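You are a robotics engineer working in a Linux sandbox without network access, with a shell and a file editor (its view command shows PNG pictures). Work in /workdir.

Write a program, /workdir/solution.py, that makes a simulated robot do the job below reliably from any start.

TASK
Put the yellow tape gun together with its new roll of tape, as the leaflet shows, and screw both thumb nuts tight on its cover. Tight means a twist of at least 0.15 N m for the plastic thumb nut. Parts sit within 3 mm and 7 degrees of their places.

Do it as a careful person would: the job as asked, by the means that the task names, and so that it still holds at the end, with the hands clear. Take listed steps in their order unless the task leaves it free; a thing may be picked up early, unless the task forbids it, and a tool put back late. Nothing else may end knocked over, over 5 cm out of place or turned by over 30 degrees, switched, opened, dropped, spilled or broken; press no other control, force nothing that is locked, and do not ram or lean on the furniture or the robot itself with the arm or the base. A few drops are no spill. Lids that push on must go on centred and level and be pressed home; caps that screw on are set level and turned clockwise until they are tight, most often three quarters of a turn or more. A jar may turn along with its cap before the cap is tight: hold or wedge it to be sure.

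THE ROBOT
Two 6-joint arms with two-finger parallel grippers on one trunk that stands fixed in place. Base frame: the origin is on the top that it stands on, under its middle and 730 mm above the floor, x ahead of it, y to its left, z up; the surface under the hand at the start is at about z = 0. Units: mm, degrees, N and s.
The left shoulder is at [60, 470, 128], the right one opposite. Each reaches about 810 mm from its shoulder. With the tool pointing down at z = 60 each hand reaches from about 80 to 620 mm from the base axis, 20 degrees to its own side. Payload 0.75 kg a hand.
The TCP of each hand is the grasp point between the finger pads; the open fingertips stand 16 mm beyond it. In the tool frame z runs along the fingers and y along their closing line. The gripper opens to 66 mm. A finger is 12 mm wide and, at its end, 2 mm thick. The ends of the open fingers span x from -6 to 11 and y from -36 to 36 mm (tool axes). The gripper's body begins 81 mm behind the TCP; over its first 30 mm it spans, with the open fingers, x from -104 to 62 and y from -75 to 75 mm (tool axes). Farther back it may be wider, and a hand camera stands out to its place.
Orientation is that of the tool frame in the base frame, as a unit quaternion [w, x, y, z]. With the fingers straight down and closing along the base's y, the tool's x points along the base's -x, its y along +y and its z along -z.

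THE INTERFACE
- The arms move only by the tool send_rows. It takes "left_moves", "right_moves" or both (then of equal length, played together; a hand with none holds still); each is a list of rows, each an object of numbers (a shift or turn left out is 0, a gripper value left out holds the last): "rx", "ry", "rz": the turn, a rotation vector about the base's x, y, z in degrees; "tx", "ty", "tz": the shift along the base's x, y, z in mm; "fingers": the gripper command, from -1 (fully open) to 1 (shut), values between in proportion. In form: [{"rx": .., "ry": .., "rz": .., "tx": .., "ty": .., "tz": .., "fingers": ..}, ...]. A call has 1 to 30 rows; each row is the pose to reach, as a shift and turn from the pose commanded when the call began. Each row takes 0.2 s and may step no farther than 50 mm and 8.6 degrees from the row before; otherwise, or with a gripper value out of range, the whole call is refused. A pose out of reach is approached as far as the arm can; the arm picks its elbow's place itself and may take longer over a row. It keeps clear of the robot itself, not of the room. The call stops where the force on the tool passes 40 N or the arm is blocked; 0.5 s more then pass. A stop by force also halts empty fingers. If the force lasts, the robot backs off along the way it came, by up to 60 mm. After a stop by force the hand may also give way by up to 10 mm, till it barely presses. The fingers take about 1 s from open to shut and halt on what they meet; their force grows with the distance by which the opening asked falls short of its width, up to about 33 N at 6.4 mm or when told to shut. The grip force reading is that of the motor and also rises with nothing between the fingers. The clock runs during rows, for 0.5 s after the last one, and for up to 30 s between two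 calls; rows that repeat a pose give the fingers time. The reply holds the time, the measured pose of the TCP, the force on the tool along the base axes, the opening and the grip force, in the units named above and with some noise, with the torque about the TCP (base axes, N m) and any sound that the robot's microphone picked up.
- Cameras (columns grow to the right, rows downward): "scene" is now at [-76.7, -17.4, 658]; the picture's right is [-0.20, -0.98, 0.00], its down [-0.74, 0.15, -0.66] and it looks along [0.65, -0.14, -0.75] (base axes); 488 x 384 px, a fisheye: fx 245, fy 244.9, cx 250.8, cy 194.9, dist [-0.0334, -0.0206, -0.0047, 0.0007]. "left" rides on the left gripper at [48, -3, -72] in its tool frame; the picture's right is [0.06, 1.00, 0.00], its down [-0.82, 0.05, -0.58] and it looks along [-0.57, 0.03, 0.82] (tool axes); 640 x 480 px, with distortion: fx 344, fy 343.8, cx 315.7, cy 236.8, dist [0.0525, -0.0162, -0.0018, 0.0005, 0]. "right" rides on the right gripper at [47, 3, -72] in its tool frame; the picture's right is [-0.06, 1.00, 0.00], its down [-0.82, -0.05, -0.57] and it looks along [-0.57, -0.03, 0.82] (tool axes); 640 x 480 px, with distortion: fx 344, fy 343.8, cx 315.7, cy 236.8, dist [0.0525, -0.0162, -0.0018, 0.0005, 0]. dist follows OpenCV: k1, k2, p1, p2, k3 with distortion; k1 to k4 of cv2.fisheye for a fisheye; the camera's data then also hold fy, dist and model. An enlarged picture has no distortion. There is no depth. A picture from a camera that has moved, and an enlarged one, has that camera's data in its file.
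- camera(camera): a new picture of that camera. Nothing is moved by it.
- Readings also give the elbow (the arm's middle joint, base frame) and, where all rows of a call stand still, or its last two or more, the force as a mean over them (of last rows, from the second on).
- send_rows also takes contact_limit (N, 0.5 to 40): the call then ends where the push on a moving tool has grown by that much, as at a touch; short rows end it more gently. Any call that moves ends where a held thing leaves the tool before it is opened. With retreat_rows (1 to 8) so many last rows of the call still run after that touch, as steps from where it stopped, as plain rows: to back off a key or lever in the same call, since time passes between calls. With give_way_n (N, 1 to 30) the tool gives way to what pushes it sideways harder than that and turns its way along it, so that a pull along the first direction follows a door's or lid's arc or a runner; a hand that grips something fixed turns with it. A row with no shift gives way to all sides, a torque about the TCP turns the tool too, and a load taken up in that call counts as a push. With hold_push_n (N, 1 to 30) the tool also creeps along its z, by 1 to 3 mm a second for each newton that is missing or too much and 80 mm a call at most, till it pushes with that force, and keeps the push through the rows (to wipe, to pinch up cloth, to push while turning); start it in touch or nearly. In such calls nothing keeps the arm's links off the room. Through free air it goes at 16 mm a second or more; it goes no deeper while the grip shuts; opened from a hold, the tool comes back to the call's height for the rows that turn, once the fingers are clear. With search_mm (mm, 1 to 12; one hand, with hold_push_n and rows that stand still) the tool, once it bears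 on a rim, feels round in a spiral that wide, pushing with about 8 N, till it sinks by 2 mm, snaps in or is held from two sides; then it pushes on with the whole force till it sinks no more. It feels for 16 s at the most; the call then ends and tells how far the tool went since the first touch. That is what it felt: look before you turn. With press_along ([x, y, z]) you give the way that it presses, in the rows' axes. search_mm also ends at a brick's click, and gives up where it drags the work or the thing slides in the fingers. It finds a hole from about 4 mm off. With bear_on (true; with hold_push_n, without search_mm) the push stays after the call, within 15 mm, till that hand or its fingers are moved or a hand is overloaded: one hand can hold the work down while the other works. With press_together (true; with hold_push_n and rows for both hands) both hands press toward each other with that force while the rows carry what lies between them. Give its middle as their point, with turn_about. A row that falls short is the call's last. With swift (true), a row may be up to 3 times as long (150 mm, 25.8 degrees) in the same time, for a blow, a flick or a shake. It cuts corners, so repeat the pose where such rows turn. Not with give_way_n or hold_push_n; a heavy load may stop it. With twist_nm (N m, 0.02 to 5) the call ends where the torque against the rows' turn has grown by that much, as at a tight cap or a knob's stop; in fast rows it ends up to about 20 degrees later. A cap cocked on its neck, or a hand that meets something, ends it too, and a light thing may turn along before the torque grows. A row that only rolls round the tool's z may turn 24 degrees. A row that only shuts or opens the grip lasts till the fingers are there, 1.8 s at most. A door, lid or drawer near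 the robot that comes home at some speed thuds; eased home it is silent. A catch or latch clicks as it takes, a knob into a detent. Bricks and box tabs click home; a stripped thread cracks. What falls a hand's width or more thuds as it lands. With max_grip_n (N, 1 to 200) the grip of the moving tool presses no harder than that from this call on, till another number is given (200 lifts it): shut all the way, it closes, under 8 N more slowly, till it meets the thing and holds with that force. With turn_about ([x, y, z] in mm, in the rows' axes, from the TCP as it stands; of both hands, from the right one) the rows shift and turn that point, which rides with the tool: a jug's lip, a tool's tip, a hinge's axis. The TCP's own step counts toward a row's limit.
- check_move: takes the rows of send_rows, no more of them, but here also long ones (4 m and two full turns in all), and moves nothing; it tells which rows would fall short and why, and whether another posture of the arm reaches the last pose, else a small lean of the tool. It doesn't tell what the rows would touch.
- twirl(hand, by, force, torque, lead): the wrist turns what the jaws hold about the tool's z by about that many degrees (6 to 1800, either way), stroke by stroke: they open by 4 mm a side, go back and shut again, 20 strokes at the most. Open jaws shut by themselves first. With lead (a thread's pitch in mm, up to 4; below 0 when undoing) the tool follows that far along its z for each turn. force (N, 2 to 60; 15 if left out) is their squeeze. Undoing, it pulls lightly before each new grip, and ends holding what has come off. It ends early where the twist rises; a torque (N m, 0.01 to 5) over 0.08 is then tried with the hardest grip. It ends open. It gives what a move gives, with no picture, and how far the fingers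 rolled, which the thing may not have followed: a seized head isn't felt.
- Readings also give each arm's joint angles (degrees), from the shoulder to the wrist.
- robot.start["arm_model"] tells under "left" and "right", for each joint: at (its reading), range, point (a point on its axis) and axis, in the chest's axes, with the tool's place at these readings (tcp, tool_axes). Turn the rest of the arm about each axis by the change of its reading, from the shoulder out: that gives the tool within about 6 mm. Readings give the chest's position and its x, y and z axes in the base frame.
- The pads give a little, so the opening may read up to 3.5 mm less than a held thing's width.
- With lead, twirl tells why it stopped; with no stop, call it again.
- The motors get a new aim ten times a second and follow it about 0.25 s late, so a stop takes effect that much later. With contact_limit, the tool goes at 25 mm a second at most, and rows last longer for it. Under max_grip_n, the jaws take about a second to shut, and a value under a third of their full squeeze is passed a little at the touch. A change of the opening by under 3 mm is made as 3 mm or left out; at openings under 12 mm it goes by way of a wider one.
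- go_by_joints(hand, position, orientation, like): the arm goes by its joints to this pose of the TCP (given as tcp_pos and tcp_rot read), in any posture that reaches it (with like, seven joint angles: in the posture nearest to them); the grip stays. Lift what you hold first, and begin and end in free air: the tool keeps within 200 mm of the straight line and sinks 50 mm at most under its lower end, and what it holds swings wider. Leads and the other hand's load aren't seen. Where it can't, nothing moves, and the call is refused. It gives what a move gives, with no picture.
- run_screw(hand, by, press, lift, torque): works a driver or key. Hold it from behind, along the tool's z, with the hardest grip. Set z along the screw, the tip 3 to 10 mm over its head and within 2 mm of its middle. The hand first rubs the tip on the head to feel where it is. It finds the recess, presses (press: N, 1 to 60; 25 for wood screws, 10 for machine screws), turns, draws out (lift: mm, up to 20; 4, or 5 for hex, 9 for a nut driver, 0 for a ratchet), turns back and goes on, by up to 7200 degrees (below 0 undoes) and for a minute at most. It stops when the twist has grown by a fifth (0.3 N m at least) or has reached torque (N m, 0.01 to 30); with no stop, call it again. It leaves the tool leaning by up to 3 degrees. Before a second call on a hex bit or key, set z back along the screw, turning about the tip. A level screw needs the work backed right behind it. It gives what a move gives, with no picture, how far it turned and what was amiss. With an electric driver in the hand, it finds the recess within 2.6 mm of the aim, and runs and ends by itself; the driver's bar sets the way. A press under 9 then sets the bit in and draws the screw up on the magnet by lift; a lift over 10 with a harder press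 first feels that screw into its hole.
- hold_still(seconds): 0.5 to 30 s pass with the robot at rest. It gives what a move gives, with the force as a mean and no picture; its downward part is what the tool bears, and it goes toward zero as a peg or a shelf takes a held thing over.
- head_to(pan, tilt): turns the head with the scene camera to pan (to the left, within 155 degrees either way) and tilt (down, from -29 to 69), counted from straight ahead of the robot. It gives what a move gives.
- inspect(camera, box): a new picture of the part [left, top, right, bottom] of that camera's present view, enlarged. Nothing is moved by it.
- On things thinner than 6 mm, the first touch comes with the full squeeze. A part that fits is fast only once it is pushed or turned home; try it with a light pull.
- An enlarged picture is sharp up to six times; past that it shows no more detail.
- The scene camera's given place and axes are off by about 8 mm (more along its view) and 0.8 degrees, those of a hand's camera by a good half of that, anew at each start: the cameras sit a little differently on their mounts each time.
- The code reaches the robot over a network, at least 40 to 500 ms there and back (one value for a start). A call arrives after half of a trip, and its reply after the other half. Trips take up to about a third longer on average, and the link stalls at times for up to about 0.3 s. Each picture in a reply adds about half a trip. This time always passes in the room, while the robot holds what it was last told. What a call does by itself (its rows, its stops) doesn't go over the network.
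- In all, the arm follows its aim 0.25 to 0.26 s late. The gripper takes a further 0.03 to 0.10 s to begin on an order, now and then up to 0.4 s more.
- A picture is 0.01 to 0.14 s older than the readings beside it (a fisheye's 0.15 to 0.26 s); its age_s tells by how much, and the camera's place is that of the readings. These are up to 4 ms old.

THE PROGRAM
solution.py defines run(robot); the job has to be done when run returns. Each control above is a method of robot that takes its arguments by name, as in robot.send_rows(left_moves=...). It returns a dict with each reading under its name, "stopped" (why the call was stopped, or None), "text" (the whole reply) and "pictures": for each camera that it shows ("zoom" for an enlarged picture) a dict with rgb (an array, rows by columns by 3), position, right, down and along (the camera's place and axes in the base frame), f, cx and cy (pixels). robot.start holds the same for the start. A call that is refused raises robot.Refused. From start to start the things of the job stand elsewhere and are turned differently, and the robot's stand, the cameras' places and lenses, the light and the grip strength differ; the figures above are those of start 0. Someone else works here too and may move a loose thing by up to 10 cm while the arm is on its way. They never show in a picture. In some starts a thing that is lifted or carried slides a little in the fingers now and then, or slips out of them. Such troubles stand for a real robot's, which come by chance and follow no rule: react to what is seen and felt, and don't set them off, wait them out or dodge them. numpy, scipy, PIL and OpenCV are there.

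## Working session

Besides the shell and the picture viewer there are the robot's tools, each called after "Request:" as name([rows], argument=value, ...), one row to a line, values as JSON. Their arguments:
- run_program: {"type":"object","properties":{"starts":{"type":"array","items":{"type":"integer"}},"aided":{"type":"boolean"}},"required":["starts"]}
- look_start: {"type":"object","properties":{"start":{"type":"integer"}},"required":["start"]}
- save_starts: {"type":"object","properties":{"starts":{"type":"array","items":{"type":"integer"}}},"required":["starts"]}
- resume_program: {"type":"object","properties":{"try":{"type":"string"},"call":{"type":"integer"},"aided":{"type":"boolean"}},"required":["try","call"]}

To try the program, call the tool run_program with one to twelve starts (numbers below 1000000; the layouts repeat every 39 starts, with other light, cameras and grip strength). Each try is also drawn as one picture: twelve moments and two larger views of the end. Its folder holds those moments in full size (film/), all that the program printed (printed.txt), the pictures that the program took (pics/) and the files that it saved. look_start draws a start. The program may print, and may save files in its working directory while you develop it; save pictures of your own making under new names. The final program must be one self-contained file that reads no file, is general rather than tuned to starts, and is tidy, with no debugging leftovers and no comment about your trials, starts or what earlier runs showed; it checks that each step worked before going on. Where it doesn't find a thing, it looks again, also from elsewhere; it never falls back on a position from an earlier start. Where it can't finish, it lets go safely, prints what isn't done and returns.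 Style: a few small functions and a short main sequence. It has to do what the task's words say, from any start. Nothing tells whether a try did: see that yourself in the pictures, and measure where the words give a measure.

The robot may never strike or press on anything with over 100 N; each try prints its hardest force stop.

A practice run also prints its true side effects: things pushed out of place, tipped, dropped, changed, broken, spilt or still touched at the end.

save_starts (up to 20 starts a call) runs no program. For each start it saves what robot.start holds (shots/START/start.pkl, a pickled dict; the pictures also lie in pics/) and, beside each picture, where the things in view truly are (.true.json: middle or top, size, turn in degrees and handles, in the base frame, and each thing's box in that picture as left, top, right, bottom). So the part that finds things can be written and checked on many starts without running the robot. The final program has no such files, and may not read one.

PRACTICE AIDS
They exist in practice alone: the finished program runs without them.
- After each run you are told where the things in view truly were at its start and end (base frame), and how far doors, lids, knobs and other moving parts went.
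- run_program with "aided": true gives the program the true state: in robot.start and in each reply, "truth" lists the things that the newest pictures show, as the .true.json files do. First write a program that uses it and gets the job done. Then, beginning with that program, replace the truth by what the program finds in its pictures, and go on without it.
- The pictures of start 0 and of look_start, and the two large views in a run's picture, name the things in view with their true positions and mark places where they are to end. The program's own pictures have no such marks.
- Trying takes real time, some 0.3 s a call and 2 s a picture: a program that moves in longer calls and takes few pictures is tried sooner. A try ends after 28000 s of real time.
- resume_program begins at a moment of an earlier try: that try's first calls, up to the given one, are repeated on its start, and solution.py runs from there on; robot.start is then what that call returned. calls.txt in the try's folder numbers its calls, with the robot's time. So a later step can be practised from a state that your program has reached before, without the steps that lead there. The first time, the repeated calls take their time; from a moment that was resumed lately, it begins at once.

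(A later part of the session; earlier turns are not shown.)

```bash
cd /workdir && cat src/30_board.py src/35_parts.py
```

```text
# ---------------------------------------------------------------- the board and the gun's body

BOARD_HALF, BOARD_TOP = np.array([155.0, 390.0]), 11.0
GRID_X = np.arange(-150, 151, 25) + [0.12, -0.07, 0.11, -0.11, 0.07, -0.17, 0.01, 0.15, -0.08, -0.32, 0.2, -0.02, 0.14]
GRID_Y = np.arange(-375, 376, 25) + [
    0.12, 0.09, -0.27, 0.12, -0.07, 0.11, 0.05, 0.08, -0.28, 0.12, -0.01, 0.1, -0.03, 0.09, -0.22, 0.12,
    0.05, 0.09, -0.17, 0.07, -0.21, 0.04, 0.0, 0.37, -0.41, -0.09, 0.11, 0.21, -0.12, 0.19, -0.6]
RIM_TOP, WALL = 37.0, 3.26
RIM = np.array([
    [-10.78, 108.54], [-18.93, 65.37], [-16.78, -20.9], [-13.22, -34.11], [-8.13, -43.64], [-1.59, -51.63],
    [7.01, -58.63], [19.21, -64.68], [34.25, -66.87], [45.37, -65.78], [55.05, -62.81], [64.03, -57.99],
    [71.95, -51.49], [78.41, -43.6], [96.32, -17.37], [99.19, -11.49], [100.62, -6.29], [101.17, -0.34],
    [100.39, 6.27], [80.46, 69.12], [76.95, 75.71], [70.98, 82.49], [18.58, 122.09]])
BODY_MIDDLE = np.array([38.0, 25.0, 25.0])
REEL_STUD, NOSE_STUD, IDLER_PIN, WINDING_PIN = (35.18, -14.67), (29.19, 89.34), (16.98, 24.48), (40.4, 47.98)
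GUIDE_PIN, NOSE_PIN, GUARD_PINS = (-0.8, 63.34), (1.19, 121.34), ((82.15, -7.66), (82.15, 14.33))


def inset(chain, by):
    """A level chain of corners moved to its left."""
    forward = unit(np.diff(chain, axis=0))
    return chain + by * np.cross(Z, unit(np.r_[forward, forward[-1:]] + np.r_[forward[:1], forward]))


GRID = Lines([at_height([[x, GRID_Y[0]], [x, GRID_Y[-1]]], BOARD_TOP) for x in GRID_X]
             + [at_height([[GRID_X[0], y], [GRID_X[-1], y]], BOARD_TOP) for y in GRID_Y], 12.5, width=1.5)
BODY = Outline([at_height(RIM, RIM_TOP), inset(at_height(RIM, RIM_TOP), WALL)], 3.0)


def spot_body(picture, radius, headings):
    """The board's rough pose, from the yellow patch that the body makes."""
    points = ground(BODY_MIDDLE, radius, 3.0)
    colour = tint(picture.sample(points))
    yellow = (-colour[..., 1] - 2 * abs(colour[..., 0] - 0.15)).clip(0, 0.7) * picture.shows(points)
    finds = []
    for angle in headings:
        outline = rotate(turn(Z, angle), at_height([*RIM, [8, 133], [-9, 131]], 0) - BODY_MIDDLE)[:, 1::-1] / 3.0 + 42
        stamp = cv2.fillPoly(np.zeros((85, 85), np.float32), [outline.round().astype(np.int32)], 1.0)
        _, score, _, (column, row) = cv2.minMaxLoc(cv2.matchTemplate(yellow, stamp, cv2.TM_CCOEFF))
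        finds.append((score, shift(points[row + 42, column + 42]) @ turn(Z, angle) @ shift(-BODY_MIDDLE)))
    return max(finds, key=lambda find: find[0])[1]


def square_up(picture):
    """Turn a picture's pose till the straight lines in it run along the grid."""
    grey = cv2.equalizeHist(picture.rgb.mean(2).astype(np.uint8))
    ends = cv2.createLineSegmentDetector().detect(grey)[0].reshape(-1, 2, 2)
    ends = ends[length(ends[:, 0] - ends[:, 1]) > 15]
    normals = unit(np.cross(picture.rays(ends[:, 0]), picture.rays(ends[:, 1])))
    turns = np.array(list(product(range(-9, 10), range(-9, 10), range(-15, 16))))
    miss = abs(turn(turns)[:, :2, :3] @ normals.T).min(1)
    score = np.exp(-(miss / 0.015) ** 2) @ length(ends[:, 0] - ends[:, 1]).clip(0, 50)
    picture.pose = nudge(picture.pose, np.r_[0, 0, 0, turns[score.argmax()]])


def anchor(pictures, reaches):
    """Correct the common pose of some pictures by the grid. The match is that of the camera."""
    match = fit(GRID, np.eye(4), pictures, [30, 30, 30, 3, 3, 3], reaches)
    for picture in pictures:
        picture.pose = inverse(match.pose) @ picture.pose
    lever = np.eye(6)
    lever[:3, 3:] = np.radians(np.cross(np.eye(3), pictures[0].eye))
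    return Match(pictures[0].pose, match.share, match.count, lever.T @ match.firmness @ lever)


def find_body(picture, guess, reaches=(3, 1.5, 1)):
    return fit(BODY, guess, [picture], [2, 2, 0.3, 0.05, 0.05, 0.5], reaches)


def register(picture):
    """Correct a picture's rough pose by the grid, whose squares the gun's body tells apart."""
    square_up(picture)
    rough, matches = inverse(spot_body(picture, 270, [0])) @ picture.pose, []
    for x, y in product((-6.25, 6.25), repeat=2):
        picture.pose = shift([x, y, 0]) @ rough
        matches.append(anchor([picture], (10, 5, 2)))
    picture.pose = best_of(matches).pose
    body = best_of(find_body(picture, shift([x, y, 0]), (2.5,)) for x, y in product(range(-50, 51, 25), repeat=2))
    picture.pose = shift(-25 * (body.pose[:3, 3] / 25).round()) @ picture.pose
    return body.share > 0.6


# ---------------------------------------------------------------- the parts

@dataclass
class Block:
    """An upright cylinder, given by its radius, or box, given by its two half widths."""
    half: tuple
    low: float
    high: float
    middle: tuple = (0.0, 0.0)

    @property
    def round(self):
        return len(self.half) == 1

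    def distance(self, points):
        flat = points[..., :2] - self.middle
        beside = length(flat) - self.half[0] if self.round else (abs(flat) - self.half).max(-1)
        return np.maximum(beside, np.maximum(self.low - points[..., 2], points[..., 2] - self.high))

    def chains(self):
        if self.round:
            return [ring(self.half[0], z, self.middle) for z in (self.low, self.high)]
        corners = np.array([[1, 1], [-1, 1], [-1, -1], [1, -1], [1, 1]]) * self.half + self.middle
        rims = at_height(corners, self.low), at_height(corners, self.high)
        return [*rims, *np.stack(rims, 1)[:4]]


class Part(Outline):
    """A part, in a frame at the middle of its underside.

    grip is the block that the fingers take; seat is the part's place in the gun's body; entry is how
    high over the seat it meets its pin; period is the turn that leaves it alike, None if any does.
    """

    def __init__(self, name, colour, grip, chains, seat, entry, period=None, blocks=()):
        super().__init__(grip.chains() + chains, 1.5)
        self.name, self.colour, self.grip, self.blocks = name, np.array(colour), grip, [grip, *blocks]
        self.seat, self.entry, self.period = shift(seat), entry, period
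        self.bulk = np.concatenate([along(chain, 5)[0] for block in self.blocks for chain in block.chains()])
        self.middle = self.bulk[:, 2].max() / 2 * Z
        self.radius = length(self.bulk - self.middle).max()

    def distance(self, points):
        return np.min([block.distance(points) for block in self.blocks], 0)

    def edges(self, eye):
        points, tangents, radius = self.points, self.tangents, self.grip.half[0]
        if self.grip.round and length(eye[:2]) > radius:
            aside = np.degrees(np.arccos(radius / length(eye[:2])))
            flank = radius * X + np.arange(self.grip.low + 1, self.grip.high, 1.5)[:, None] * Z
            flanks = rotate(turn(Z, heading(eye) + np.array([aside, -aside])), flank).reshape(-1, 3)
            points, tangents = np.r_[points, flanks], np.r_[tangents, 0 * flanks + Z]
        sight = points + np.geomspace(1.5, 40, 9)[:, None, None] * unit(eye - points)
        seen = np.flatnonzero(self.distance(sight).min(0) > -0.1)
        cells = (unit(points[seen] - eye) * length(eye)).round() @ [1, 1e4, 1e8]
        seen = seen[np.unique(cells, return_index=True)[1]]
        return points[seen], tangents[seen]

    def flipped(self, pose):
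        return pose @ shift(2 * self.middle) @ turn(X, 180)

    def spins(self):
        """Enough turns about its axis to tell how the part lies."""
        return np.linspace(0, self.period, max(3, round(self.period / 10)), endpoint=False) if self.period else [0]

    def refine(self, pose, picture):
        return fit(self, pose, [picture], [3, 3, 3, 5, 5, 5], (1.6, 1.2, 1.0, 1.0))


class Gear(Part):
    """A toothed disc with a tall hub. One tooth points along x."""

    def __init__(self, name, colour, teeth, hub, bore, seat, entry):
        pitch = 1.25 * teeth
        flank = np.array([[pitch - 3.25, -1.95, 6], [pitch, -1.68, 6], [pitch + 2.3, -0.65, 6]])
        outline = rotate(turn(Z, np.arange(teeth) * 360 / teeth), np.r_[flank, flank[::-1] * [1, -1, 1]]).reshape(-1, 3)
        super().__init__(name, colour, Block((hub,), 6, 19), [outline, ring(hub - 1.4, 21), ring(bore, 21)],
                         seat, entry, 360 / teeth, [Block((pitch + 2.3,), 0, 6), Block((hub - 1.4,), 0, 21)])


class Haze(Outline):
    """The outline of a clear plate, which lies to the left of its chains and lightens what is behind it."""
    smear = Lines.smear

    def __init__(self, chains, thickness):
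        super().__init__(chains, 2.0)
        self.thickness = thickness

    def edges(self, eye):
        averted = dot(np.cross(Z, self.tangents), eye - self.points) > 0
        return self.points + self.thickness * averted[:, None] * Z, self.tangents

    def strength(self, profiles, spacing):
        return 7 * gaussian_filter1d(np.log(profiles.min(2) + 25), 2, axis=1, order=1)


class Cover(Part):
    """The clear plate. It is found by its handle and measured by its rim and holes."""

    def __init__(self, name, colour, seat, entry):
        nose = [[12.4, 126], [8.2, 127.8], [0.7, 127.8], [-4.1, 124.8], [-8.3, 118.8]]
        chains = [at_height([*RIM[1:-1], *nose, RIM[1]], 0), *(ring(3.45, 0, stud)[::-1] for stud in (REEL_STUD, NOSE_STUD))]
        self.rim = Haze([chain - [*seat[:2], 0] for chain in chains], 3.0)
        super().__init__(name, colour, Block((7, 21), 3, 16), [], seat, entry, 180, [Block((60, 97.5), 0, 3, (6, -9))])
        self.bulk = self.rim.points[::5]
        self.radius = length(self.bulk).max()

    def refine(self, pose, picture):
        pose = fit(self, pose, [picture], [3, 3, 1, 0.3, 0.3, 5], (1.6, 1.2)).pose
        return best_of(fit(self.rim, pose @ turn(Z, angle), [picture], [1, 1, 1, 1, 1, 2], (5, 3, 1.6, 1.6))
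                       for angle in (0, 180))


class Stud(Part):
    """The chamfered end of a stud, in the frame of its nut's seat."""

    def __init__(self):
        super().__init__("stud", None, Block((3,), 0, 7.4), [], 0 * Z, 0)
        Outline.__init__(self, [ring(2, 8.4), ring(2, 8.4), ring(3, 7.4)], 1.0)

    def refine(self, pose, picture):
        sight = apply(pose, 8.4 * Z) - picture.eye
        pose = shift(sight / sight[2] * (RIM_TOP + 3 - pose[2, 3])) @ pose
        return fit(self, pose, [picture], [3, 3, 0.01, 0.01, 0.01, 0.01], (0.8, 0.6, 0.6))


def tube(name, colour, radius, bore, height, seat, entry):
    return Part(name, colour, Block((radius,), 0, height), Block((bore,), 0, height).chains(), seat, entry)


WHITE, PURPLE = (0.0, -0.1, 0.45), (0.4, 0.5, 0.0)
LARGE_GEAR = Gear("large gear", WHITE, 22, 12.0, 4.8, (*REEL_STUD, 15), 34)
IDLER = Gear("idler gear", (-0.5, 0.4, -0.3), 12, 7.0, 3.3, (*IDLER_PIN, 15), 16)
SMALL_GEAR = Gear("small gear", WHITE, 14, 8.5, 3.3, (*WINDING_PIN, 15), 16)
SPOOL = tube("take-up spool", (-0.55, -0.5, -0.9), 14.45, 8.85, 14.3, (*WINDING_PIN, 21), 15)
TAPE = tube("tape roll", (0.25, -0.5, 0.1), 27.0, 12.5, 12.5, (*REEL_STUD, 21), 15)
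NOSE_ROLLER = tube("nose roller", (0.0, -0.05, -0.8), 10.55, 2.82, 19.0, (*NOSE_PIN, 15), 16)
GUIDE_ROLLER = tube("guide roller", (0.6, -0.65, -0.4), 7.0, 2.82, 19.0, (*GUIDE_PIN, 15), 16)
GUARD = Part("reel guard", (0.85, 0.0, 0.0), Block((7, 18), 0, 18),
             [ring(2.95, z, (0, y)) for z in (0, 18) for y in (-11, 11)], (*np.mean(GUARD_PINS, 0), 14), 11, 180)
COVER = Cover("cover", (0.15, -0.75, 0.3), (35.2, 39.4, RIM_TOP), 12)
NUTS = [tube("thumb nut", PURPLE, 12.0, 3.3, 10.0, (*stud, RIM_TOP + 3), 9) for stud in (REEL_STUD, NOSE_STUD)]
PARTS = [LARGE_GEAR, IDLER, SMALL_GEAR, SPOOL, TAPE, NOSE_ROLLER, GUIDE_ROLLER, GUARD, COVER, *NUTS]
BOARD = Block(tuple(BOARD_HALF), 0, BOARD_TOP)


def edge_field(picture, cell):
    """For each cell of so many pixels, the way that an edge runs there, as a complex number at twice its angle."""
    light = np.log(cv2.resize(picture.rgb, None, fx=1 / cell, fy=1 / cell, interpolation=cv2.INTER_AREA) + 15)
    field = ((cv2.Sobel(light, -1, 0, 1) - 1j * cv2.Sobel(light, -1, 1, 0)) ** 2).sum(2)
    field *= cv2.resize(picture.clear, field.shape[::-1], interpolation=cv2.INTER_NEAREST) / (abs(field) + 0.2)
    return cv2.GaussianBlur(field.real, (0, 0), 0.7) + 1j * cv2.GaussianBlur(field.imag, (0, 0), 0.7)


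def locate(part, picture, guesses, reach):
    """Slide each guessed pose across the picture, and refine those whose edges agree best."""
    depth = (apply(guesses[0], part.middle) - picture.eye) @ picture.pose[:3, 2]
    cell = max(1.0, 0.6 * picture.focal / depth)
    count = round(reach * picture.focal / depth / cell)
    field = np.pad(edge_field(picture, cell), 2 * count + 1)
    slides = np.array([slide for slide in product(range(-count, count + 1), repeat=2) if np.hypot(*slide) <= count])
    strides, finds = [1, field.shape[1]], []
    for guess in guesses:
        points, tangents = part.edges(apply(inverse(guess), picture.eye))
        pixels, ahead = (picture.pixels(apply(guess, points + step * tangents)) for step in (0, 0.1))
        cells = ((pixels + 0.5) // cell + 2 * count + 1).clip(count, np.array(field.shape[::-1]) - count - 1)
        values = field.ravel()[(cells.astype(int) @ strides)[:, None] + slides @ strides]
        scores = (((unit(ahead - pixels) @ [1, -1j]) ** 2).astype(np.complex64) @ values).real / len(points)
        slide = picture.pose[:3, :2] @ slides[scores.argmax()] * cell / picture.focal
        finds.append((scores.max(), shift(slide * ((apply(guess, part.middle) - picture.eye) @ picture.pose[:3, 2])) @ guess))
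    finds.sort(key=lambda find: -find[0])
    return best_of(part.refine(pose, picture) for _, pose in finds[:4])


def off_board(place):
    """The heading that leads off the board at a place."""
    return heading(np.sign(place) * np.eye(3)[(abs(place[:2]) - BOARD_HALF).argmax()])


def toppled(place, spread):
    """The turns of a part that has toppled with its top off the board, give or take some angle."""
    return turn(Z, off_board(place) + np.arange(-spread, spread, 10)) @ turn(Y, 90)


def attitudes(part, place, eye, fallen):
    """The poses in which a part may lie at a place: upright, leaning on the board's edge, or toppled.

    One that has fallen may lean any way, and lie higher or lower along the line of sight.
    """
    beyond, leans = abs(place[:2]) - BOARD_HALF, [(0, 0)]
    if fallen and part is not COVER:
        leans += product((12, 25, 40), range(0, 360, 45))
    elif abs(beyond.max()) < part.radius + 10 and part is not COVER:
        leans += product((10, 17, 24, 32, 40, 52, 66), off_board(place) + np.array([-30, 0, 30] if beyond.min() > -40 else [0]))
    poses = [turn(rotate(turn(Z, way), Y), tilt) @ turn(Z, spin) for (tilt, way), spin in product(leans, part.spins())]
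    if part is GUARD or not part.period:
        poses += list(toppled(place, 90))
    places = place + np.outer([-12, 2, 16, 30] if fallen else [0], (eye - place) / (eye - place)[2])
    return (shift(places[:, None]) @ np.array(poses) @ shift(-part.middle)).reshape(-1, 4, 4)
```

```bash
cd /workdir && cat src/40_robot.py
```

```text
# ---------------------------------------------------------------- the robot

class Head(Camera):
    """The scene camera. It finds the board, and so tells where the robot's base stands."""

    def __init__(self, robot):
        super().__init__(robot, "scene")
        for pan, tilt in ((-10, 60), (-25, 50), (10, 50)):
            robot.head_to(pan=pan, tilt=tilt)
            robot.hold_still(seconds=0.5)
            given = given_pose(robot.camera(camera="scene")["pictures"]["scene"])
            self.camera_pose = shift(-350 * X) @ given
            self.camera_pose = inverse(spot_body(self.look(BODY_MIDDLE, 380), 450, range(0, 360, 3))) @ self.camera_pose
            if self.find_board():
                self.base = inverse(levelled(given @ inverse(self.camera_pose)))
                return
        raise Trouble("the gun's body on its board is not in sight")

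    def find_board(self):
        picture = self.look(BODY_MIDDLE, 150)
        anchor([picture], (3, 1.5))
        if find_body(picture, np.eye(4), (2.5,)).share < 0.6 and not register(picture):
            return False
        self.camera_pose = picture.pose
        self.camera_pose = anchor([picture, self.look(250 * Y, 170), self.look(-250 * Y, 170)], (6, 3, 1.5)).pose
        return True

    def follow_board(self):
        """Take note if the board has been pushed."""
        before = self.camera_pose
        self.find_board()
        moved = levelled(self.camera_pose @ inverse(before))
        if length(apply(moved, GRID.points) - GRID.points).max() > 0.8:
            self.base = moved @ self.base


AXES = (Z, Y, Y, Z, Y, Z)
UPPER_ARM, FOREARM, HAND = np.array([60.0, 0, 300]), 300.0, 199.7
LINKS = np.array([0 * Z, UPPER_ARM, FOREARM * Z, 0 * Z, 0 * Z, HAND * Z])
LOADS, SOFTNESS = np.array([[0, 0.203, 0.149, 0, 0, 0.04], [0, 1, 0.48, 3, 1.5, 0]])
JOINT_LOW, JOINT_HIGH = np.array([[-110, -45, 24, -70, 15, -150], [110, 64, 165, 70, 120, 150]])
PARKED = np.array([0.0, -15, 100, 0, 95, 0])
FINGER_HULLS = (np.array([[-1.5, 0, 16], [8.6, 0, 16], [8.6, 1.6, 16], [-30, 8, -64], [20, 27, -40], [26, 5, -30]]),
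                np.array([[21, 7, -40], [21, 90, -40], [-30, 8, -64], [-30, 90, -64]]))
PINCH = np.array([3.5, 0, 10.5])  # the middle of the pads' ends
WIDE_OPEN = 66.0


def forward(joints, links=LINKS):
    """The tool's pose as seen from the shoulder."""
    pose = np.eye(4)
    for axis, link, angle in zip(AXES, links, np.moveaxis(joints, -1, 0)):
        pose = pose @ turn(axis, angle) @ shift(link)
    return pose


def backward(pose):
    """The joint angles, elbow up, that give a tool pose as seen from the shoulder."""
    wrist = pose[..., :3, 3] - HAND * pose[..., :3, 2]
    span, upper, crank = length(wrist), length(UPPER_ARM), angle_between(unit(UPPER_ARM), Z)
    at_shoulder, at_wrist = (np.degrees(np.arccos(np.clip((a * a + span ** 2 - b * b) / (2 * a * span), -1, 1)))
                             for a, b in ((upper, FOREARM), (FOREARM, upper)))
    waist, lift, elbow = heading(wrist), angle_between(unit(wrist), Z) - at_shoulder - crank, at_shoulder + at_wrist + crank
    rest = turn(Y, -lift - elbow) @ turn(Z, -waist) @ pose
    return np.stack([waist, lift, elbow, heading(rest[..., :3, 2]), angle_between(rest[..., :3, 2], Z),
                     heading(rest[..., 2, :2] * [-1, 1])], -1)


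def friction(joints):
    """For each joint, by how much the command must lead to bear the arm's weight, and to overcome its friction."""
    energy = forward(joints[..., None, :] + np.eye(7, 6), LOADS[:, None] * LINKS)[..., 2, 3]
    sag = SOFTNESS * (energy[..., :6] - energy[..., 6:])
    return sag, np.array([0.2, 0.5, 0.53, 0.23, 0.3, 0.27]) + abs(sag) * [0, 0.45, 0, 0, 0, 0]


class Arm(Camera):
    """An arm with its camera. Pictures of the grid teach it where its readings truly put it."""

    # How far off the stand, the camera's mount, the joints' zeros and the joints' scales may be.
    DOUBT = np.array([[25, 25, 10, 1, 1, 2], [4, 4, 4, 0.4, 0.4, 0.4], [1, 1, 1, 3, 3, 3], [0.002] * 6])

    def __init__(self, robot, name):
        super().__init__(robot, name)
        self.side = 1 if name == "left" else -1
        self.shoulder, self.base = shift([60, 470 * self.side, 128]), np.eye(4)
        self.errors, self.sightings = np.zeros((4, 6)), []
        self.read(robot.start)
        self.mount = inverse(self.shoulder @ forward(self.joints)) @ given_pose(self.lens)
        self.park()

    def read(self, reply):
        pose = shift(reply[self.name + "_tcp_pos"])
        pose[:3, :3] = Rotation.from_quat(np.roll(reply[self.name + "_tcp_rot"], -1)).as_matrix()
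        self.joints, self.opening = backward(inverse(self.shoulder) @ pose), reply[self.name + "_opening"]
        self.holding = reply[self.name + "_grip_force"] > 5 and self.opening > 2
        self.torque = reply[self.name + "_torque"][2]
        return reply

    def tool_at(self, joints, errors=None):
        stand, _, zeros, scales = self.errors if errors is None else errors
        return self.base @ nudge(self.shoulder, stand) @ forward(joints * (1 + scales) + zeros)

    def joints_for(self, pose):
        stand, _, zeros, scales = self.errors
        return (backward(inverse(self.base @ nudge(self.shoulder, stand)) @ pose) - zeros) / (1 + scales)

    @property
    def pose(self):
        return self.tool_at(self.joints)

    @property
    def camera_pose(self):
        return self.pose @ nudge(self.mount, self.errors[1])

    def strain(self, poses):
        """The cost of reaching tool poses; it rises toward the joints' limits and as the elbow straightens."""
        joints = self.joints_for(poses)
        leeway = np.minimum(joints - JOINT_LOW, JOINT_HIGH - joints).min(-1)
        return 0.3 * (10 - leeway).clip(0) + ((58 - joints[..., 2]).clip(0) / 10) ** 2 + HOPELESS * (leeway < 0)

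    def look(self, centre=None, radius=0):
        picture = super().look(centre, radius)
        for hull, side in product(FINGER_HULLS, (1, -1)):
            picture.hide(apply(self.pose, (hull + self.opening / 2 * Y) * [1, side, 1]))
        return picture

    def learn(self, picture, reaches=(4, 1.5, 0.8)):
        """Refine the arm's errors by a picture of the grid, if it shows enough of that."""
        match = anchor([picture], reaches)
        if match.count < 25:
            return False
        spread = np.linalg.inv(match.firmness) + np.diag([0.1, 0.1, 0.1, 0.04, 0.04, 0.04]) ** 2
        self.sightings.append((self.joints, inverse(self.base) @ match.pose, np.linalg.inv(np.linalg.cholesky(spread))))
        joints, poses, weights = map(np.array, zip(*self.sightings))

        def misses(scaled):
            errors = scaled.reshape(4, 6) * self.DOUBT
            miss = gap(self.tool_at(joints, errors) @ nudge(self.mount, errors[1]), self.base @ poses)
            return np.r_[(weights @ miss[..., None]).ravel(), scaled]

        loss = "cauchy" if len(self.sightings) > 8 else "linear"
        result = least_squares(misses, (self.errors / self.DOUBT).ravel(), loss=loss, f_scale=3, max_nfev=12)
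        self.errors = result.x.reshape(4, 6) * self.DOUBT
        return True

    def order(self, control, **arguments):
        try:
            return self.read(control(**arguments))
        except self.robot.Refused as refusal:
            raise Trouble(f"the {self.name} arm refused a move: {refusal}") from refusal

    def jump(self, joints):
        """Go through free air by an absolute command, which the relative rows then count from."""
        pose = self.shoulder @ forward(joints + friction(joints)[0])
        self.order(self.robot.go_by_joints, hand=self.name, position=pose[:3, 3].tolist(),
                   orientation=np.roll(Rotation.from_matrix(pose[:3, :3]).as_quat(), 1).tolist(),
                   like=np.insert(joints * [-self.side if axis is Z else 1 for axis in AXES], 2, 0).tolist())
        self.commanded = pose

    def park(self):
        self.jump(PARKED)

    def rest(self):
        """Shed the errors that the relative rows have piled up in the command."""
        with suppress(Trouble):
            self.jump(self.joints)

    def rows(self, path):
        steps = gap(self.commanded, self.shoulder @ forward(path))
        wrapped = np.cumsum(length(np.diff(steps[:, 3:], axis=0, prepend=0)) > 180) % 2
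        steps[:, 3:] -= 360 * wrapped[:, None] * unit(steps[:, 3:])
        return {self.name + "_moves": [dict(zip(("tx", "ty", "tz", "rx", "ry", "rz"), row)) for row in steps.tolist()]}

    def reaches(self, poses):
        """Whether the arm can visit some poses with room to spare from the robot's body."""
        joints = self.joints_for(np.r_[poses, shift([-8, 0, -6]) @ poses[::-1]])
        path = np.r_[np.linspace(self.joints, joints[0], 8), joints]
        return "fall short" not in self.robot.check_move(**self.rows(path + friction(path)[0]))["text"]

    def send(self, path):
        """Command a series of joint angles."""
        for piece in np.array_split(np.array(path), (len(path) + 29) // 30):
            reply = self.order(self.robot.send_rows, **self.rows(piece))
            halted = reply["stopped"] or "out of reach" in reply["text"]
            self.commanded = self.shoulder @ forward(self.joints if halted else piece[-1])
            if halted:
                raise Trouble(f"the {self.name} arm halted: {reply['stopped'] or 'out of reach'}")

    def routes(self, goal, count):
        """Joint paths that take the tool straight to a pose: spinning it either way, or as suits the wrist."""
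        start, done = self.pose, np.linspace(0, 1, count + 1)
        done = done * done * (3 - 2 * done)
        places = start[:3, 3] + done[:, None] * gap(start, goal)[:3]

        def through_places(poses):
            return self.joints_for(shift(places - poses[:, :3, 3]) @ poses)

        spin = twist(goal @ inverse(start))
        tilts = turn(gap(start, turn(Z, -spin) @ goal)[3:], done) @ start
        paths = [through_places(turn(Z, angle * done) @ tilts) for angle in (spin, spin - np.copysign(360, spin))]
        path = self.joints + done[:, None] * (self.joints_for(goal) - self.joints)
        for _ in range(6):
            path[:, :3] = (path + through_places(self.tool_at(path)))[:, :3] / 2
        return np.array([*paths, through_places(self.tool_at(path))])

    def move(self, goal, pace=40.0):
        """Move the tool at no more than pace mm a row, leading each joint by its friction."""
        routes = self.routes(goal, 20)
        beyond = abs(routes - routes.clip(JOINT_LOW - 5, JOINT_HIGH + 5)).max((1, 2))
        best = (beyond + abs(np.diff(routes, axis=1)).max((1, 2)).clip(30)).argmin()
        steps = gap(forward(routes[best, :-1]), forward(routes[best, 1:]))
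        path = self.routes(goal, int(20 * max(*length(steps[:, :3]) / pace, *length(steps[:, 3:]) / 7.5)) + 2)[best]
        sag, grip = friction(path)
        commands = path + sag + grip * np.sign(np.gradient(path, axis=0)) * (np.ptp(path, axis=0) > 0.03)
        self.send([*commands, commands[-1], commands[-1], path[-1] + sag[-1]])

    def travel(self, goal, pace=40.0):
        self.move(goal, pace)
        self.rest()

    def arrive(self, goal):
        """Move gently to a pose, and make up for what friction has left over."""
        self.move(goal, 6)
        for push in (1, 1.4, 1.8):
            off = gap(self.pose, goal)[:3]
            if abs(off[2]) > 1.6 and length(off) < 7:
                self.dip(np.eye(4), self.pose[2, 3] + push * off[2])
        if length(gap(self.pose, goal)[:3]) > 4.5:
            raise Trouble(f"something is in the way of the {self.name} hand")
        self.steer(np.eye(4), goal, 0.9)

    def slopes(self, held):
        """The step that a held thing makes for one degree of each joint."""
        return gap(self.pose @ held, self.tool_at(self.joints + 0.1 * np.eye(6)) @ held) / 0.1

    def ease(self, steps, rows, lead):
        """Turn some joints a little, while friction keeps the others still."""
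        sag, grip = friction(self.joints)
        path = self.joints + sag + np.linspace(0, steps, rows + 1)
        led = path[1:] + lead * grip * np.sign(steps)
        self.send([*led, led[-1], path[-1]] if lead else path)

    def steer(self, held, goal, tolerance):
        """Coax a held thing to where a dip will take it through a goal."""
        joints, axes = [0, 4, 5, 1], [0, 1, 5, 2]
        for attempt in range(20):
            slopes = self.slopes(held)[joints]
            wanted = np.linalg.solve(slopes[:, axes].T, gap(self.pose @ held, goal)[axes])[:3]
            misses = abs(wanted) * [length(slopes[0, :2]), length(slopes[1, :2]), 0.3]
            if length(misses) < tolerance + 0.02 * attempt:
                return
            steps = np.zeros(6)
            steps[joints[:3]] = wanted * (misses > 0.26)
            self.ease(steps, 1, 0.8)

    def dip(self, held, height):
        """Lower a held thing by the shoulder alone."""
        self.ease(np.eye(6)[1] * (height - (self.pose @ held)[2, 3]) / self.slopes(held)[1, 2], 4, 1.0)

    def roll(self, angle):
        self.ease(np.eye(6)[5] * angle, int(abs(angle) / 21) + 1, 0)

    def fingers(self, opening, **options):
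        rows = [{"fingers": float(np.clip(1 - 2 * opening / WIDE_OPEN, -1, 1))}] * 2
        self.order(self.robot.send_rows, **{self.name + "_moves": rows}, **options)

    def outward(self, point):
        """The heading from the shoulder to a point."""
        return heading(point - (self.base @ self.shoulder)[:3, 3])

    def viewpoint(self, point, distance=190):
        """The tool's pose for a wide view round a point."""
        return shift(point) @ turn(Z, self.outward(point)) @ turn(Y, -20) @ DOWN @ shift([100, 0, -distance])

    def calibrate(self, base):
        """Look at the gun's body to tell the grid's squares apart, then at the grid from all sides."""
        self.base = base
        self.fingers(WIDE_OPEN)
        for distance in (190, 230, 150):
            self.move(self.viewpoint(BODY_MIDDLE, distance))
            picture = self.look()
            if register(picture) and self.learn(picture):
                break
        else:
            raise Trouble(f"the {self.name} hand's camera does not find the gun's body")
        spots = np.array([[-75, y * self.side, 115] for y in range(-50, 310, 10)])
        spot = spots[abs(length(spots - (base @ self.shoulder)[:3, 3]) - 440).argmin()]
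        for roll, tip, lean in ((0, -15, 0), (25, 0, 0), (70, 15, -15), (110, 0, 0), (20, 0, 20), (-40, 15, 0), (-100, -10, 10)):
            pose = shift(spot) @ turn(Z, self.outward(spot)) @ turn([lean, tip, 0]) @ turn(Z, roll * self.side) @ DOWN
            self.move(pose)
            picture = self.look()
            square_up(picture)
            self.learn(picture, (10, 5, 2, 0.8))
```

```bash
cd /workdir && cat src/50_bench.py
```

```text
# ---------------------------------------------------------------- the bench

def prism(outline, top):
    return np.r_[at_height(outline, 0), at_height(outline, top)]


def post(middle, radius, top):
    return prism(ring(radius, 0, middle)[:, :2], top)


# Things are given by the corners of their convex pieces.
WALLS = np.stack([at_height(RIM, RIM_TOP), inset(at_height(RIM, RIM_TOP), WALL), at_height(RIM, BOARD_TOP)], 1)
GUN = [prism([*RIM, [8, 133], [-9, 131]], 14), *np.concatenate([WALLS[:-1], WALLS[1:]], 1),
       prism([[15, -66], [-9, -108], [-14, -150], [-5, -165], [25, -160], [64, -104], [55, -64]], 35),
       post(REEL_STUD, 4.5, 49), post(NOSE_STUD, 6, 49), *(post(pin, 2.5, 25) for pin in GUARD_PINS),
       *(post(pin, 3, 31) for pin in (IDLER_PIN, WINDING_PIN, GUIDE_PIN, NOSE_PIN)),
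       *(post(peg, 6, 25) for peg in ((-25, 78), (-25, -14), (78, 86)))]
LEAFLET = [prism(list(product((165 + 0.45 * z, 400), (-270, 270))), z + 10) for z in range(0, 260, 10)]
BOARD_CORNERS = np.concatenate(BOARD.chains())


def pieces(poses):
    return [apply(pose, np.concatenate(block.chains())) for part, pose in poses.items() for block in part.blocks]


def settle(part, match, picture):
    """The pose of a part that was seen, slid along the line of sight to the ground unless it lies on the gun."""
    pose, sight, doubt = match.pose, match.pose[:3, 3] - picture.eye, [2, 2, 1, 3, 3, 3]
    up, middle, feet = rotate(pose, pose[2, :3].round()), apply(pose, part.middle), apply(pose, part.bulk)
    if angle_between(unit(up), Z) < 7 and length(up) < 1.1:
        pose = shift(middle) @ turn(np.degrees(np.cross(up, Z))) @ shift(-middle) @ pose
        feet, doubt = at_height([middle[:2]], apply(pose, part.bulk)[:, 2].min()), [2, 2, 0.1, 0.1, 0.1, 3]
    slides = np.arange(-50, 90, 0.5)[:, None, None] * unit(sight)
    heights = np.minimum((feet + slides)[..., 2], BOARD.distance(feet + slides)).min(1)
    slide = slides[(heights < 0.25).argmax(), 0]
    plain = length(middle - BODY_MIDDLE) > 110 and angle_between(unit(sight), -Z) < 45
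    if length(slide) > (12 if plain else 1.5) + (length(sight) / 120) ** 2:
        return match.pose
    return fit(part, shift(slide) @ pose, [picture], doubt, (1.6, 1.0)).pose


class Survey:
    """A map of the colours on the bench, and of what stands out from the ground."""
    POINTS = ground(np.array([-50, 0, 20]), 540, 2.0)[110:-110]

    def __init__(self, camera, hidden):
        self.camera, colours, shown = camera, [], []
        for points in np.array_split(self.POINTS, 3, 1):
            picture = camera.look(points.mean((0, 1)), 340)
            for corners in hidden:
                picture.hide(corners)
            colours.append(tint(picture.sample(points)))
            shown.append(picture.shows(points))
        colours, shown = cv2.GaussianBlur(np.hstack(colours), (0, 0), 0.7), np.hstack(shown)
        self.colours, self.grey = colours, np.median(colours[shown & (BOARD.distance(self.POINTS) < 10)], 0)
        odd = [length((colours - median_filter(colours, 81, axes=axis)) / [0.2, 0.2, 0.3]) for axis in (0, 1)]
        self.odd = np.minimum(*odd).clip(0, 1) ** 2 * shown

    def likeness(self, part, colours):
        """How like a part's colour some others are, judged against the board's grey."""
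        spread = np.array([0.13, 0.15, 0.5]) + 0.2 * length(part.colour[:2])
        return np.exp(-0.5 * length((colours - self.grey - part.colour) / spread) ** 2)

    def find(self, part, misses, fallen=False):
        """Look closely at the patches of a part's colour and size, less keenly where a hand has missed it."""
        alike, size = self.odd * self.likeness(part, self.colours), 20 if part is COVER else part.radius
        score = cv2.GaussianBlur(alike, (0, 0), 0.3 * size) - 1.5 * cv2.GaussianBlur(alike, (0, 0), 0.75 * size)
        score[fallen & (self.POINTS[..., 0] > BOARD_HALF[0])] = 0
        for place in misses:
            score[length(self.POINTS - place) < 30] *= 0.6
        for _ in range(6):
            place = self.POINTS.reshape(-1, 3)[score.argmax()]
            picture = self.camera.look(place, part.radius + 35)
            match = locate(part, picture, attitudes(part, place, picture.eye, fallen), 8 + 0.5 * size)
            inside = picture.sample(apply(match.pose, 0.75 * part.points + 0.25 * part.middle))
            off_colour = self.likeness(part, tint(inside)).mean() < 0.1
            if match.share > SURE + 0.15 * fallen + 0.15 * off_colour:
                self.odd[length(self.POINTS - apply(match.pose, part.middle)) < size + 8] = 0
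                return settle(part, match, picture)
            score[length(self.POINTS - place) < size + 5] = 0
        return None


class Relief:
    """How high things stand at each square mm, and how high within some margins round it."""
    MARGINS, WEIGHTS, CAPS = (0, 2, 5, 12), (6.0, 1.0, 0.25, 0.05), (40, 12, 12, 12)
    HALF = np.array([600, 900])

    def __init__(self, things):
        self.heights = np.zeros(2 * self.HALF[::-1] + 1, np.uint8)
        for corners in sorted(things, key=lambda corners: corners[:, 2].max()):
            cv2.fillConvexPoly(self.heights, cv2.convexHull(self.cells(corners)), corners[:, 2].max())
        discs = [cv2.getStructuringElement(cv2.MORPH_ELLIPSE, (2 * margin + 1,) * 2) for margin in self.MARGINS]
        self.around = np.stack([cv2.dilate(self.heights, disc) for disc in discs], -1)

    def cells(self, points):
        return (points[..., :2].clip(-self.HALF, self.HALF) + self.HALF + 0.5).astype(np.int32)

    def crowding(self, points):
        """The cost of putting each set of points so near to things."""
        x, y = np.moveaxis(self.cells(points), -1, 0)
        return (self.around[y, x] - points[..., 2:].astype(np.float32)).max(-2).clip(0, self.CAPS) @ self.WEIGHTS

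    def free_spot(self, radius, near):
        """A spot on the board near a point, with room for a thing of some radius."""
        room = cv2.distanceTransform((self.heights <= BOARD_TOP).astype(np.uint8), cv2.DIST_L2, 5)
        spots = at_height(list(product(range(-120, 100, 10), range(-350, 351, 10))), BOARD_TOP)
        x, y = self.cells(spots).T
        return spots[(length(spots - near) - 30 * room[y, x].clip(0, radius + 25)).argmin()]


# ---------------------------------------------------------------- choosing a grasp

def hand_points(opening):
    """Points on the fingers and on the gripper's body, in the tool's frame."""
    up, across = np.array(list(product((0, 4, 8, 12, 17, 24, 34, 48), (-1, 0, 1)))).T
    finger = np.c_[3.5 + across * (5 + 0.37 * up), opening / 2 + 1.6 + 0.45 * up, 16 - up]
    body = [[62, 15, -60], [45, 22, -55], [80, 25, -100], [15, 75, -78], [-15, 75, -78], [35, 35, -200],
            [-35, 35, -200], *product((-50, -70, -90, -107), (8, 26), [-75]), *product([-107], (8, 26), (-95, -115))]
    return np.concatenate([np.r_[finger, body] * [1, side, 1] for side in (1, -1)])


def grasps(part):
    """The tool poses in a part's frame from which the fingers can take it, and its width in each."""
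    grip, poses, widths = part.grip, [], []
    pitches = np.array([[15, 0.9], [28, 1.6], [39, 2.2], [51, 2.7], [90, 1.5]])
    for yaw, (pitch, aside) in product(range(0, 360, 15 if grip.round else 90), [(0, 0), *pitches, *-pitches]):
        lean = np.radians(pitch)
        height = max(grip.high - 4, grip.low + 2.5 + 5.4 * np.cos(lean) + 5 * abs(np.sin(lean)))
        poses.append(turn(Z, yaw) @ shift([aside, 0, height]) @ turn(Y, pitch) @ DOWN @ shift(-PINCH))
        widths.append(2 * grip.half[0 if yaw % 180 else -1])
    return np.array(poses), np.array(widths)


def raised(pose):
    return shift(max(0, CARRY - pose[2, 3]) * Z) @ pose


def aloft(poses):
    """Where the tool is clear to turn, before or after it visits a pose."""
    return shift(poses[..., :3, 3].clip([-130, -999, CARRY], [70, 999, 999]) - poses[..., :3, 3]) @ poses


def way_in(tools):
    """The poses through which the tool comes to others."""
    return np.array([aloft(tools), tools @ shift(-APPROACH * Z), tools])


def awkwardness(arms, relief, part, poses, slack):
    """The cost of holding a part, by arm, by the part's pose and by grasp, with the fingers slack mm wider than it."""
    holds, widths = grasps(part)
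    tools = poses[:, None] @ holds
    cost = relief.crowding(apply(tools, np.array([hand_points(width + slack) for width in widths])))
    cost += (angle_between(tools[..., :3, 2], -Z) / 18) ** 2 + 4 * (-tools[..., 2, 0]).clip(0)
    return cost + np.array([arm.strain(way_in(tools)).max(0) for arm in arms])


@dataclass
class Plan:
    arm: Arm
    grasp: np.ndarray   # the tool's pose in the part's frame
    width: float
    target: np.ndarray  # the part's pose at the end
    final: bool         # whether that is its seat


def resting_poses(relief, base, part, lying):
    """The poses in which a part can be set down at handy, free spots: upright and, if it is lying, also so."""
    poses = []
    for near in apply(base, np.array([[230, 0, 0], [280, 200, 0], [280, -200, 0]])):
        spot = relief.free_spot(part.radius, near)
        turns = [*turn(Z, np.arange(0, 360, 15)), *(toppled(spot, 70) if lying else [])]
        poses += [shift(spot - rotate(pose, part.bulk)[:, 2].min() * Z) @ pose for pose in turns]
    return np.array(poses)


def plan_move(arms, relief, part, pose, seat, whim):
    """Choose how to take a part to its seat, or else to a spot from which that is easier. whim varies the choice."""
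    holds, widths = grasps(part)
    seats = seat @ turn(Z, np.arange(0, 360, 15 if part.grip.round else 180 if part is GUARD else 360))
    rests = resting_poses(relief, arms[0].base, part, angle_between(pose[:3, 2], seat[:3, 2]) > 60)
    rests = part.flipped(rests) if seat[2, 2] < 0 else rests
    take = awkwardness(arms, relief, part, pose[None], SLACK)
    take += np.random.default_rng(whim).uniform(0, 2 * whim, take.shape)
    put = (3.5 if part in NUTS else 1.5) * awkwardness(arms, relief, part, seats, 4)
    rest, ends = awkwardness(arms, relief, part, rests, SLACK), put
    for _ in range(2):
        onward = (rest + ends.min(1, keepdims=True)).min((0, 2), keepdims=True).clip(0, HOPELESS / 3)
        ends = np.concatenate([put, rest + 8 + onward], 1)
    costs, targets = take + ends, np.r_[seats, rests]
    while costs.min() < HOPELESS:
        arm, target, grasp = np.unravel_index(costs.argmin(), costs.shape)
        if not arms[arm].reaches(way_in(pose @ holds[grasp])):
            costs[arm, :, grasp] = HOPELESS
        elif not arms[arm].reaches(way_in(targets[target] @ holds[grasp])):
            costs[arm, target, grasp] = HOPELESS
        else:
            return Plan(arms[arm], holds[grasp], widths[grasp], targets[target], target < len(seats))
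    raise Trouble(f"no hand can take the {part.name} where it lies")
```

```bash
cd /workdir && cat src/60_handling.py
```

```text
# ---------------------------------------------------------------- handling

def spun_like(pose, model, period=None):
    """A pose spun about its own z, by whole periods if one is given, to be most like a model."""
    angle = twist(inverse(pose) @ model)
    return pose @ turn(Z, angle - (wrap(angle, period) if period else 0))


def see(arm, part, pose, reach):
    """Find a part near a pose with the hand's camera. Gives the match and the picture."""
    picture = arm.look(apply(pose, part.middle), part.radius + reach)
    spins = np.linspace(-12, 12, 7) if part.period else [0]
    for tilts in ([[0, 0, 0]], list(product((0, 10, -10, 20, -20), (0, 10, -10, 20, -20), [0]))):
        guesses = pose @ shift(part.middle) @ turn(np.array(tilts))[:, None] @ shift(-part.middle) @ turn(Z, spins)
        match = locate(part, picture, guesses.reshape(-1, 4, 4), reach)
        if match.share > SURE + 0.15:
            break
    if match.share < SURE:
        raise Missed(f"the {part.name} is not where it should be")
    return match, picture


def sits(part, pose, seat):
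    """Whether a part is in its seat, or a nut on its thread."""
    off = pose[:3, 3] - seat[:3, 3]
    level = angle_between(pose[:3, 2], seat[:3, 2]) < 6
    return level and length(off[:2]) < 3 and off[2] < (part.entry if part in NUTS else 2)


def approach(plan, part, pose):
    """Bring the hand near a part. Gives the part's pose as it is seen from there."""
    arm = plan.arm
    arm.travel(aloft(pose @ plan.grasp))
    arm.move(pose @ plan.grasp @ shift(-APPROACH * Z))
    arm.learn(arm.look())
    return settle(part, *see(arm, part, pose, 12))


def pick(plan, part, pose):
    """Take a part and lift it. Gives its pose in the tool's frame."""
    arm = plan.arm
    goal = spun_like(pose, arm.pose @ inverse(plan.grasp), None if part.grip.round else 180) @ plan.grasp
    arm.fingers(plan.width + SLACK)
    arm.move(goal @ shift(-16 * Z))
    arm.arrive(goal)
    held = inverse(arm.pose) @ pose
    arm.fingers(0, max_grip_n=GRIP)
    if not -4 < arm.opening - plan.width < 2.5:
        raise Trouble(f"the fingers did not close on the {part.name}")
    arm.move(shift(APPROACH * Z) @ arm.pose, 12)
    arm.move(aloft(arm.pose))
    return shift(-apply(held, part.middle)[1] * Y) @ held


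def in_hand(arm, part, held):
    """Measure how a part sits in the fingers."""
    match, picture = see(arm, part, arm.pose @ held, 8)
    shape = part.rim if part is COVER else part
    unmoved = fit(shape, arm.pose @ held, [picture], [0.7, 0.7, 0.5, 1, 1, 3], (1.6, 1.2, 1.0, 1.0))
    return inverse(arm.pose) @ (unmoved if unmoved.share > match.share - 0.05 else match).pose


def let_go(arm, width):
    arm.fingers(width + 4)
    arm.move(shift(30 * Z) @ arm.pose, 8)
    arm.fingers(WIDE_OPEN)


def put_down(plan, part, held):
    arm = plan.arm
    arm.travel(aloft(plan.target @ plan.grasp), 25)
    held = in_hand(arm, part, held)
    goal = spun_like(plan.target, arm.pose @ held) @ inverse(held)
    arm.move(shift(15 * Z) @ goal, 15)
    arm.move(goal, 4)
    let_go(arm, plan.width + 4)


def meshed(gear, seat, mate, mate_pose):
    """A gear's seat, spun so that a gap faces the tooth of its mate."""
    toward = heading(seat[:3, 3] - mate_pose[:3, 3])
    tooth = toward + 180 + ((toward - heading(mate_pose[:3, 0])) / mate.period - 0.5) * gear.period
    return shift(seat[:3, 3]) @ turn(Z, tooth)


def thread_on(arm, part, held, seat):
    """Bring a held part's hole over its pin and dip it till it has taken. Gives its pose in the tool's frame."""
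    depth, enough = (3.0, 1.0) if part in NUTS else (6.0, 3.3)
    for attempt in range(7):
        held = in_hand(arm, part, held)
        mouth = shift(part.entry * Z) @ spun_like(seat, arm.pose @ held, part.period)
        arm.move(shift(4.5 * Z) @ mouth @ inverse(held), 12)
        arm.steer(held, shift(0.25 * attempt * turn(Z, 137 * attempt)[:3, 0]) @ mouth, 0.45)
        for push in (0, 1.5):
            arm.dip(held, mouth[2, 3] - depth - push)
            held = in_hand(arm, part, held)
            off = gap(mouth, arm.pose @ held)
            if off[2] < -enough and length(off[:2]) < 3 and length(off[3:5]) < 6:
                return held
        arm.move(shift((5 - off[2]) * Z) @ arm.pose, 8)
    raise Trouble(f"the {part.name} does not go onto its pin")


def lower(arm, part, held, seat):
    """Slide a part down its pin, wiggling it where it catches."""
    goal = spun_like(seat, arm.pose @ held, part.period)
    for push, wiggle in enumerate((0, 0, 5, -5, 11, -11)):
        arm.move(shift(-(0.5 + 0.5 * push) * Z) @ goal @ turn(Z, wiggle * part.grip.round) @ inverse(held), 4)
        if (arm.pose @ held)[2, 3] < seat[2, 3] + 1.5:
            return


def tighten(arm, nut, seat, pose):
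    """Run a nut down its stud in strokes, the last of them step by step, till the wrist feels it tight."""
    poise = turn(Z, arm.outward(seat[:3, 3]) + STROKE / 2) @ DOWN @ shift([-0.7, 0, -18.7])
    width, felt = 2 * nut.grip.half[0], [0]
    arm.move(aloft(shift(seat[:3, 3]) @ poise))
    for _ in range(14):
        arm.fingers(width + 9)
        arm.roll(-STROKE / 2 - arm.joints[5])
        arm.rest()
        pose = shift(see(arm, nut, pose, 8)[0].pose[:3, 3])
        arm.arrive(pose @ poise)
        free = min(STROKE, 360 * (pose[2, 3] - seat[2, 3] - 1.5) / THREAD)
        arm.fingers(0, max_grip_n=13 if free > 90 else 200)
        if pose[2, 3] > seat[2, 3] + 7:
            arm.dip(np.eye(4), arm.pose[2, 3] - 3)
        if free > 90:
            arm.roll(free)
            continue
        while arm.joints[5] < STROKE / 2 and length(gap(pose, arm.pose)[:2]) < 3.5:
            arm.roll(4 if felt[-1] > 0.1 else 13)
            felt.append(arm.torque)
            if felt[-1] >= TIGHT and felt[-2] >= 0.75 * TIGHT:
                return let_go(arm, width + 5)
    raise Stuck("a thumb nut does not get tight")
```

```bash
cd /workdir && cat src/70_job.py
```

```text
# ---------------------------------------------------------------- the job

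class Job:
    """The robot at work, and what it knows about the gun."""

    def __init__(self, robot):
        self.arms = [Arm(robot, name) for name in ("left", "right")]
        self.head = Head(robot)
        for arm in self.arms:
            arm.calibrate(self.head.base)
            arm.park()
        stands = [post((0, 0), 55, 12), post((0, 0), 25, 250)]
        stands += [post((60, y), radius, top) for y in (470, -470) for radius, top in ((105, 12), (72, 250))]
        self.surroundings = [*LEAFLET, *(apply(self.head.base, corners) for corners in stands)]
        self.body = np.eye(4)  # how the gun's body lies in its nest
        self.seated = {}       # the poses of the parts that are in it
        self.misses = []       # the places where a hand has reached for the next part in vain
        self.upturned = False  # whether that part lies upside down

    def loose_parts(self):
        """The poses of the loose parts that the head sees."""
        self.head.follow_board()
        for arm in self.arms:
            arm.base = self.head.base
        survey = Survey(self.head, [*GUN, *self.surroundings, *pieces(self.seated)])
        loose = sorted((part for part in PARTS if part not in self.seated), key=lambda part: -length(part.colour[:2]))
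        poses = {part: survey.find(part, self.misses) for part in loose}
        nuts = [nut for nut in NUTS if nut in poses]
        poses.update(zip(nuts, sorted(map(poses.get, nuts), key=lambda pose: -np.inf if pose is None else pose[1, 3])))
        return {part: pose for part, pose in poses.items() if pose is not None}

    def search(self, part):
        """Look for a part with the hands' cameras: in the gun, then round it."""
        hidden = pieces({nut: self.seated[nut] for nut in NUTS if nut in self.seated})
        spots = [BODY_MIDDLE, *at_height(list(product((-170, 80), (0, -250, 250))), 0)]
        for spot, arm in product(spots, self.arms):
            view = arm.viewpoint(spot)
            if arm.strain(view) < HOPELESS and arm.reaches(view[None]):
                try:
                    arm.move(view)
                    pose = Survey(arm, hidden).find(part, self.misses, fallen=True)
                finally:
                    arm.park()
                if pose is not None:
                    return {part: pose}
        return {}

    def find_seat(self, arm, part):
        """Where a part's seat is as reckoned by an arm that hovers over it."""
        picture = arm.look()
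        arm.learn(picture)
        match = find_body(picture, self.body)
        if match.share > 0.5 and COVER not in self.seated:
            self.body = match.pose
        seat = self.body @ part.seat
        if part in NUTS and part not in self.seated:
            stud = locate(Stud(), picture, seat[None], 4.5)
            seat = stud.pose if stud.share > 0.32 else seat
        seat = arm.camera_pose @ inverse(picture.pose) @ seat
        mate = {IDLER: LARGE_GEAR, SMALL_GEAR: IDLER}.get(part)
        return meshed(part, seat, mate, self.seated[mate]) if mate else seat

    def fit_in(self, plan, part, held):
        """Put a held part onto its pin, and see that it sits."""
        arm, hover = plan.arm, shift((70 - plan.target[2, 3]) * Z) @ plan.target @ plan.grasp
        if part in NUTS:  # stop short, so that the camera sees past the nut
            hover = shift(-30 * unit(hover[:3, 0] * [1, 1, 0])) @ hover
        arm.travel(hover, 25)
        seat = self.find_seat(arm, part)
        held = thread_on(arm, part, held, seat)
        if part not in NUTS:
            lower(arm, part, held, seat)
        left_at = arm.pose @ held
        let_go(arm, plan.width)
        pose = see(arm, part, left_at, 6)[0].pose
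        if not sits(part, pose, seat):
            raise Trouble(f"the {part.name} does not sit in its place")
        if part in NUTS and pose[2, 3] < seat[2, 3] + 3:
            self.upturned = True
            raise Trouble("a thumb nut slid down its stud without taking the thread")
        self.seated[part] = pose

    def bring(self, part, attempt):
        """Take a part to its seat, or at least nearer to it."""
        loose = self.loose_parts()
        if part not in loose or len(self.misses) % 3 == 2:
            loose.update(self.search(part))
        if part not in loose:
            raise Stuck(f"the {part.name} is nowhere in sight")
        pose, seat = loose.pop(part), self.body @ (part.flipped(part.seat) if self.upturned else part.seat)
        self.misses.append(pose[:3, 3])
        relief = Relief([BOARD_CORNERS, *GUN, *self.surroundings, *pieces(self.seated), *pieces(loose)])
        plan = plan_move(self.arms, relief, part, pose, seat, attempt)
        try:
            pose = approach(plan, part, pose)
            held = None if sits(part, pose, seat) else pick(plan, part, pose)
            self.misses, self.upturned = [], False
            if held is None:
                self.seated[part] = pose
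            elif plan.final:
                self.fit_in(plan, part, held)
            else:
                put_down(plan, part, held)
        finally:
            withdraw(plan.arm, pose @ plan.grasp)

    def screw_down(self, nut):
        over = {arm: aloft(nut.seat @ turn(Z, arm.outward(nut.seat[:3, 3])) @ DOWN) for arm in self.arms}
        arm = min(over, key=lambda arm: arm.strain(over[arm]))
        try:
            arm.move(over[arm])
            tighten(arm, nut, self.find_seat(arm, nut), self.seated[nut])
        except Missed:
            del self.seated[nut]
            raise
        finally:
            withdraw(arm)

    def install(self, part):
        """Work at a part till it is in its place and, if it is a nut, tight."""
        for attempt in range(12):
            try:
                if part not in self.seated:
                    self.bring(part, attempt)
                if part in self.seated:
                    return self.screw_down(part) if part in NUTS else None
            except Trouble as trouble:
                print(f"Trying again: {trouble}.")
        raise Stuck(f"too many tries with the {part.name}")


def withdraw(arm, source=None):
    """Free a hand and park it. What it still holds goes back to the tool pose that it was taken from."""
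    with suppress(Trouble):
        if arm.holding and source is not None and length(gap(arm.pose, source)[:3]) > 10:
            for pose in (raised(arm.pose), aloft(source), shift(20 * Z) @ source, shift(2 * Z) @ source):
                arm.move(pose, 15)
    with suppress(Trouble):
        if arm.opening < WIDE_OPEN - 2:
            let_go(arm, arm.opening + 2)
        arm.move(shift(40 * Z) @ aloft(arm.pose))
    arm.park()


def run(robot):
    to_do = list(PARTS)
    try:
        job = Job(robot)
        while to_do:
            job.install(to_do[0])
            to_do.pop(0)
        print("The tape gun is put together and both thumb nuts are tight.")
    except (Stuck, Trouble, robot.Refused) as trouble:
        print(f"Stopped: {trouble}. Not yet fast in the gun:", ", ".join(part.name for part in to_do))
```

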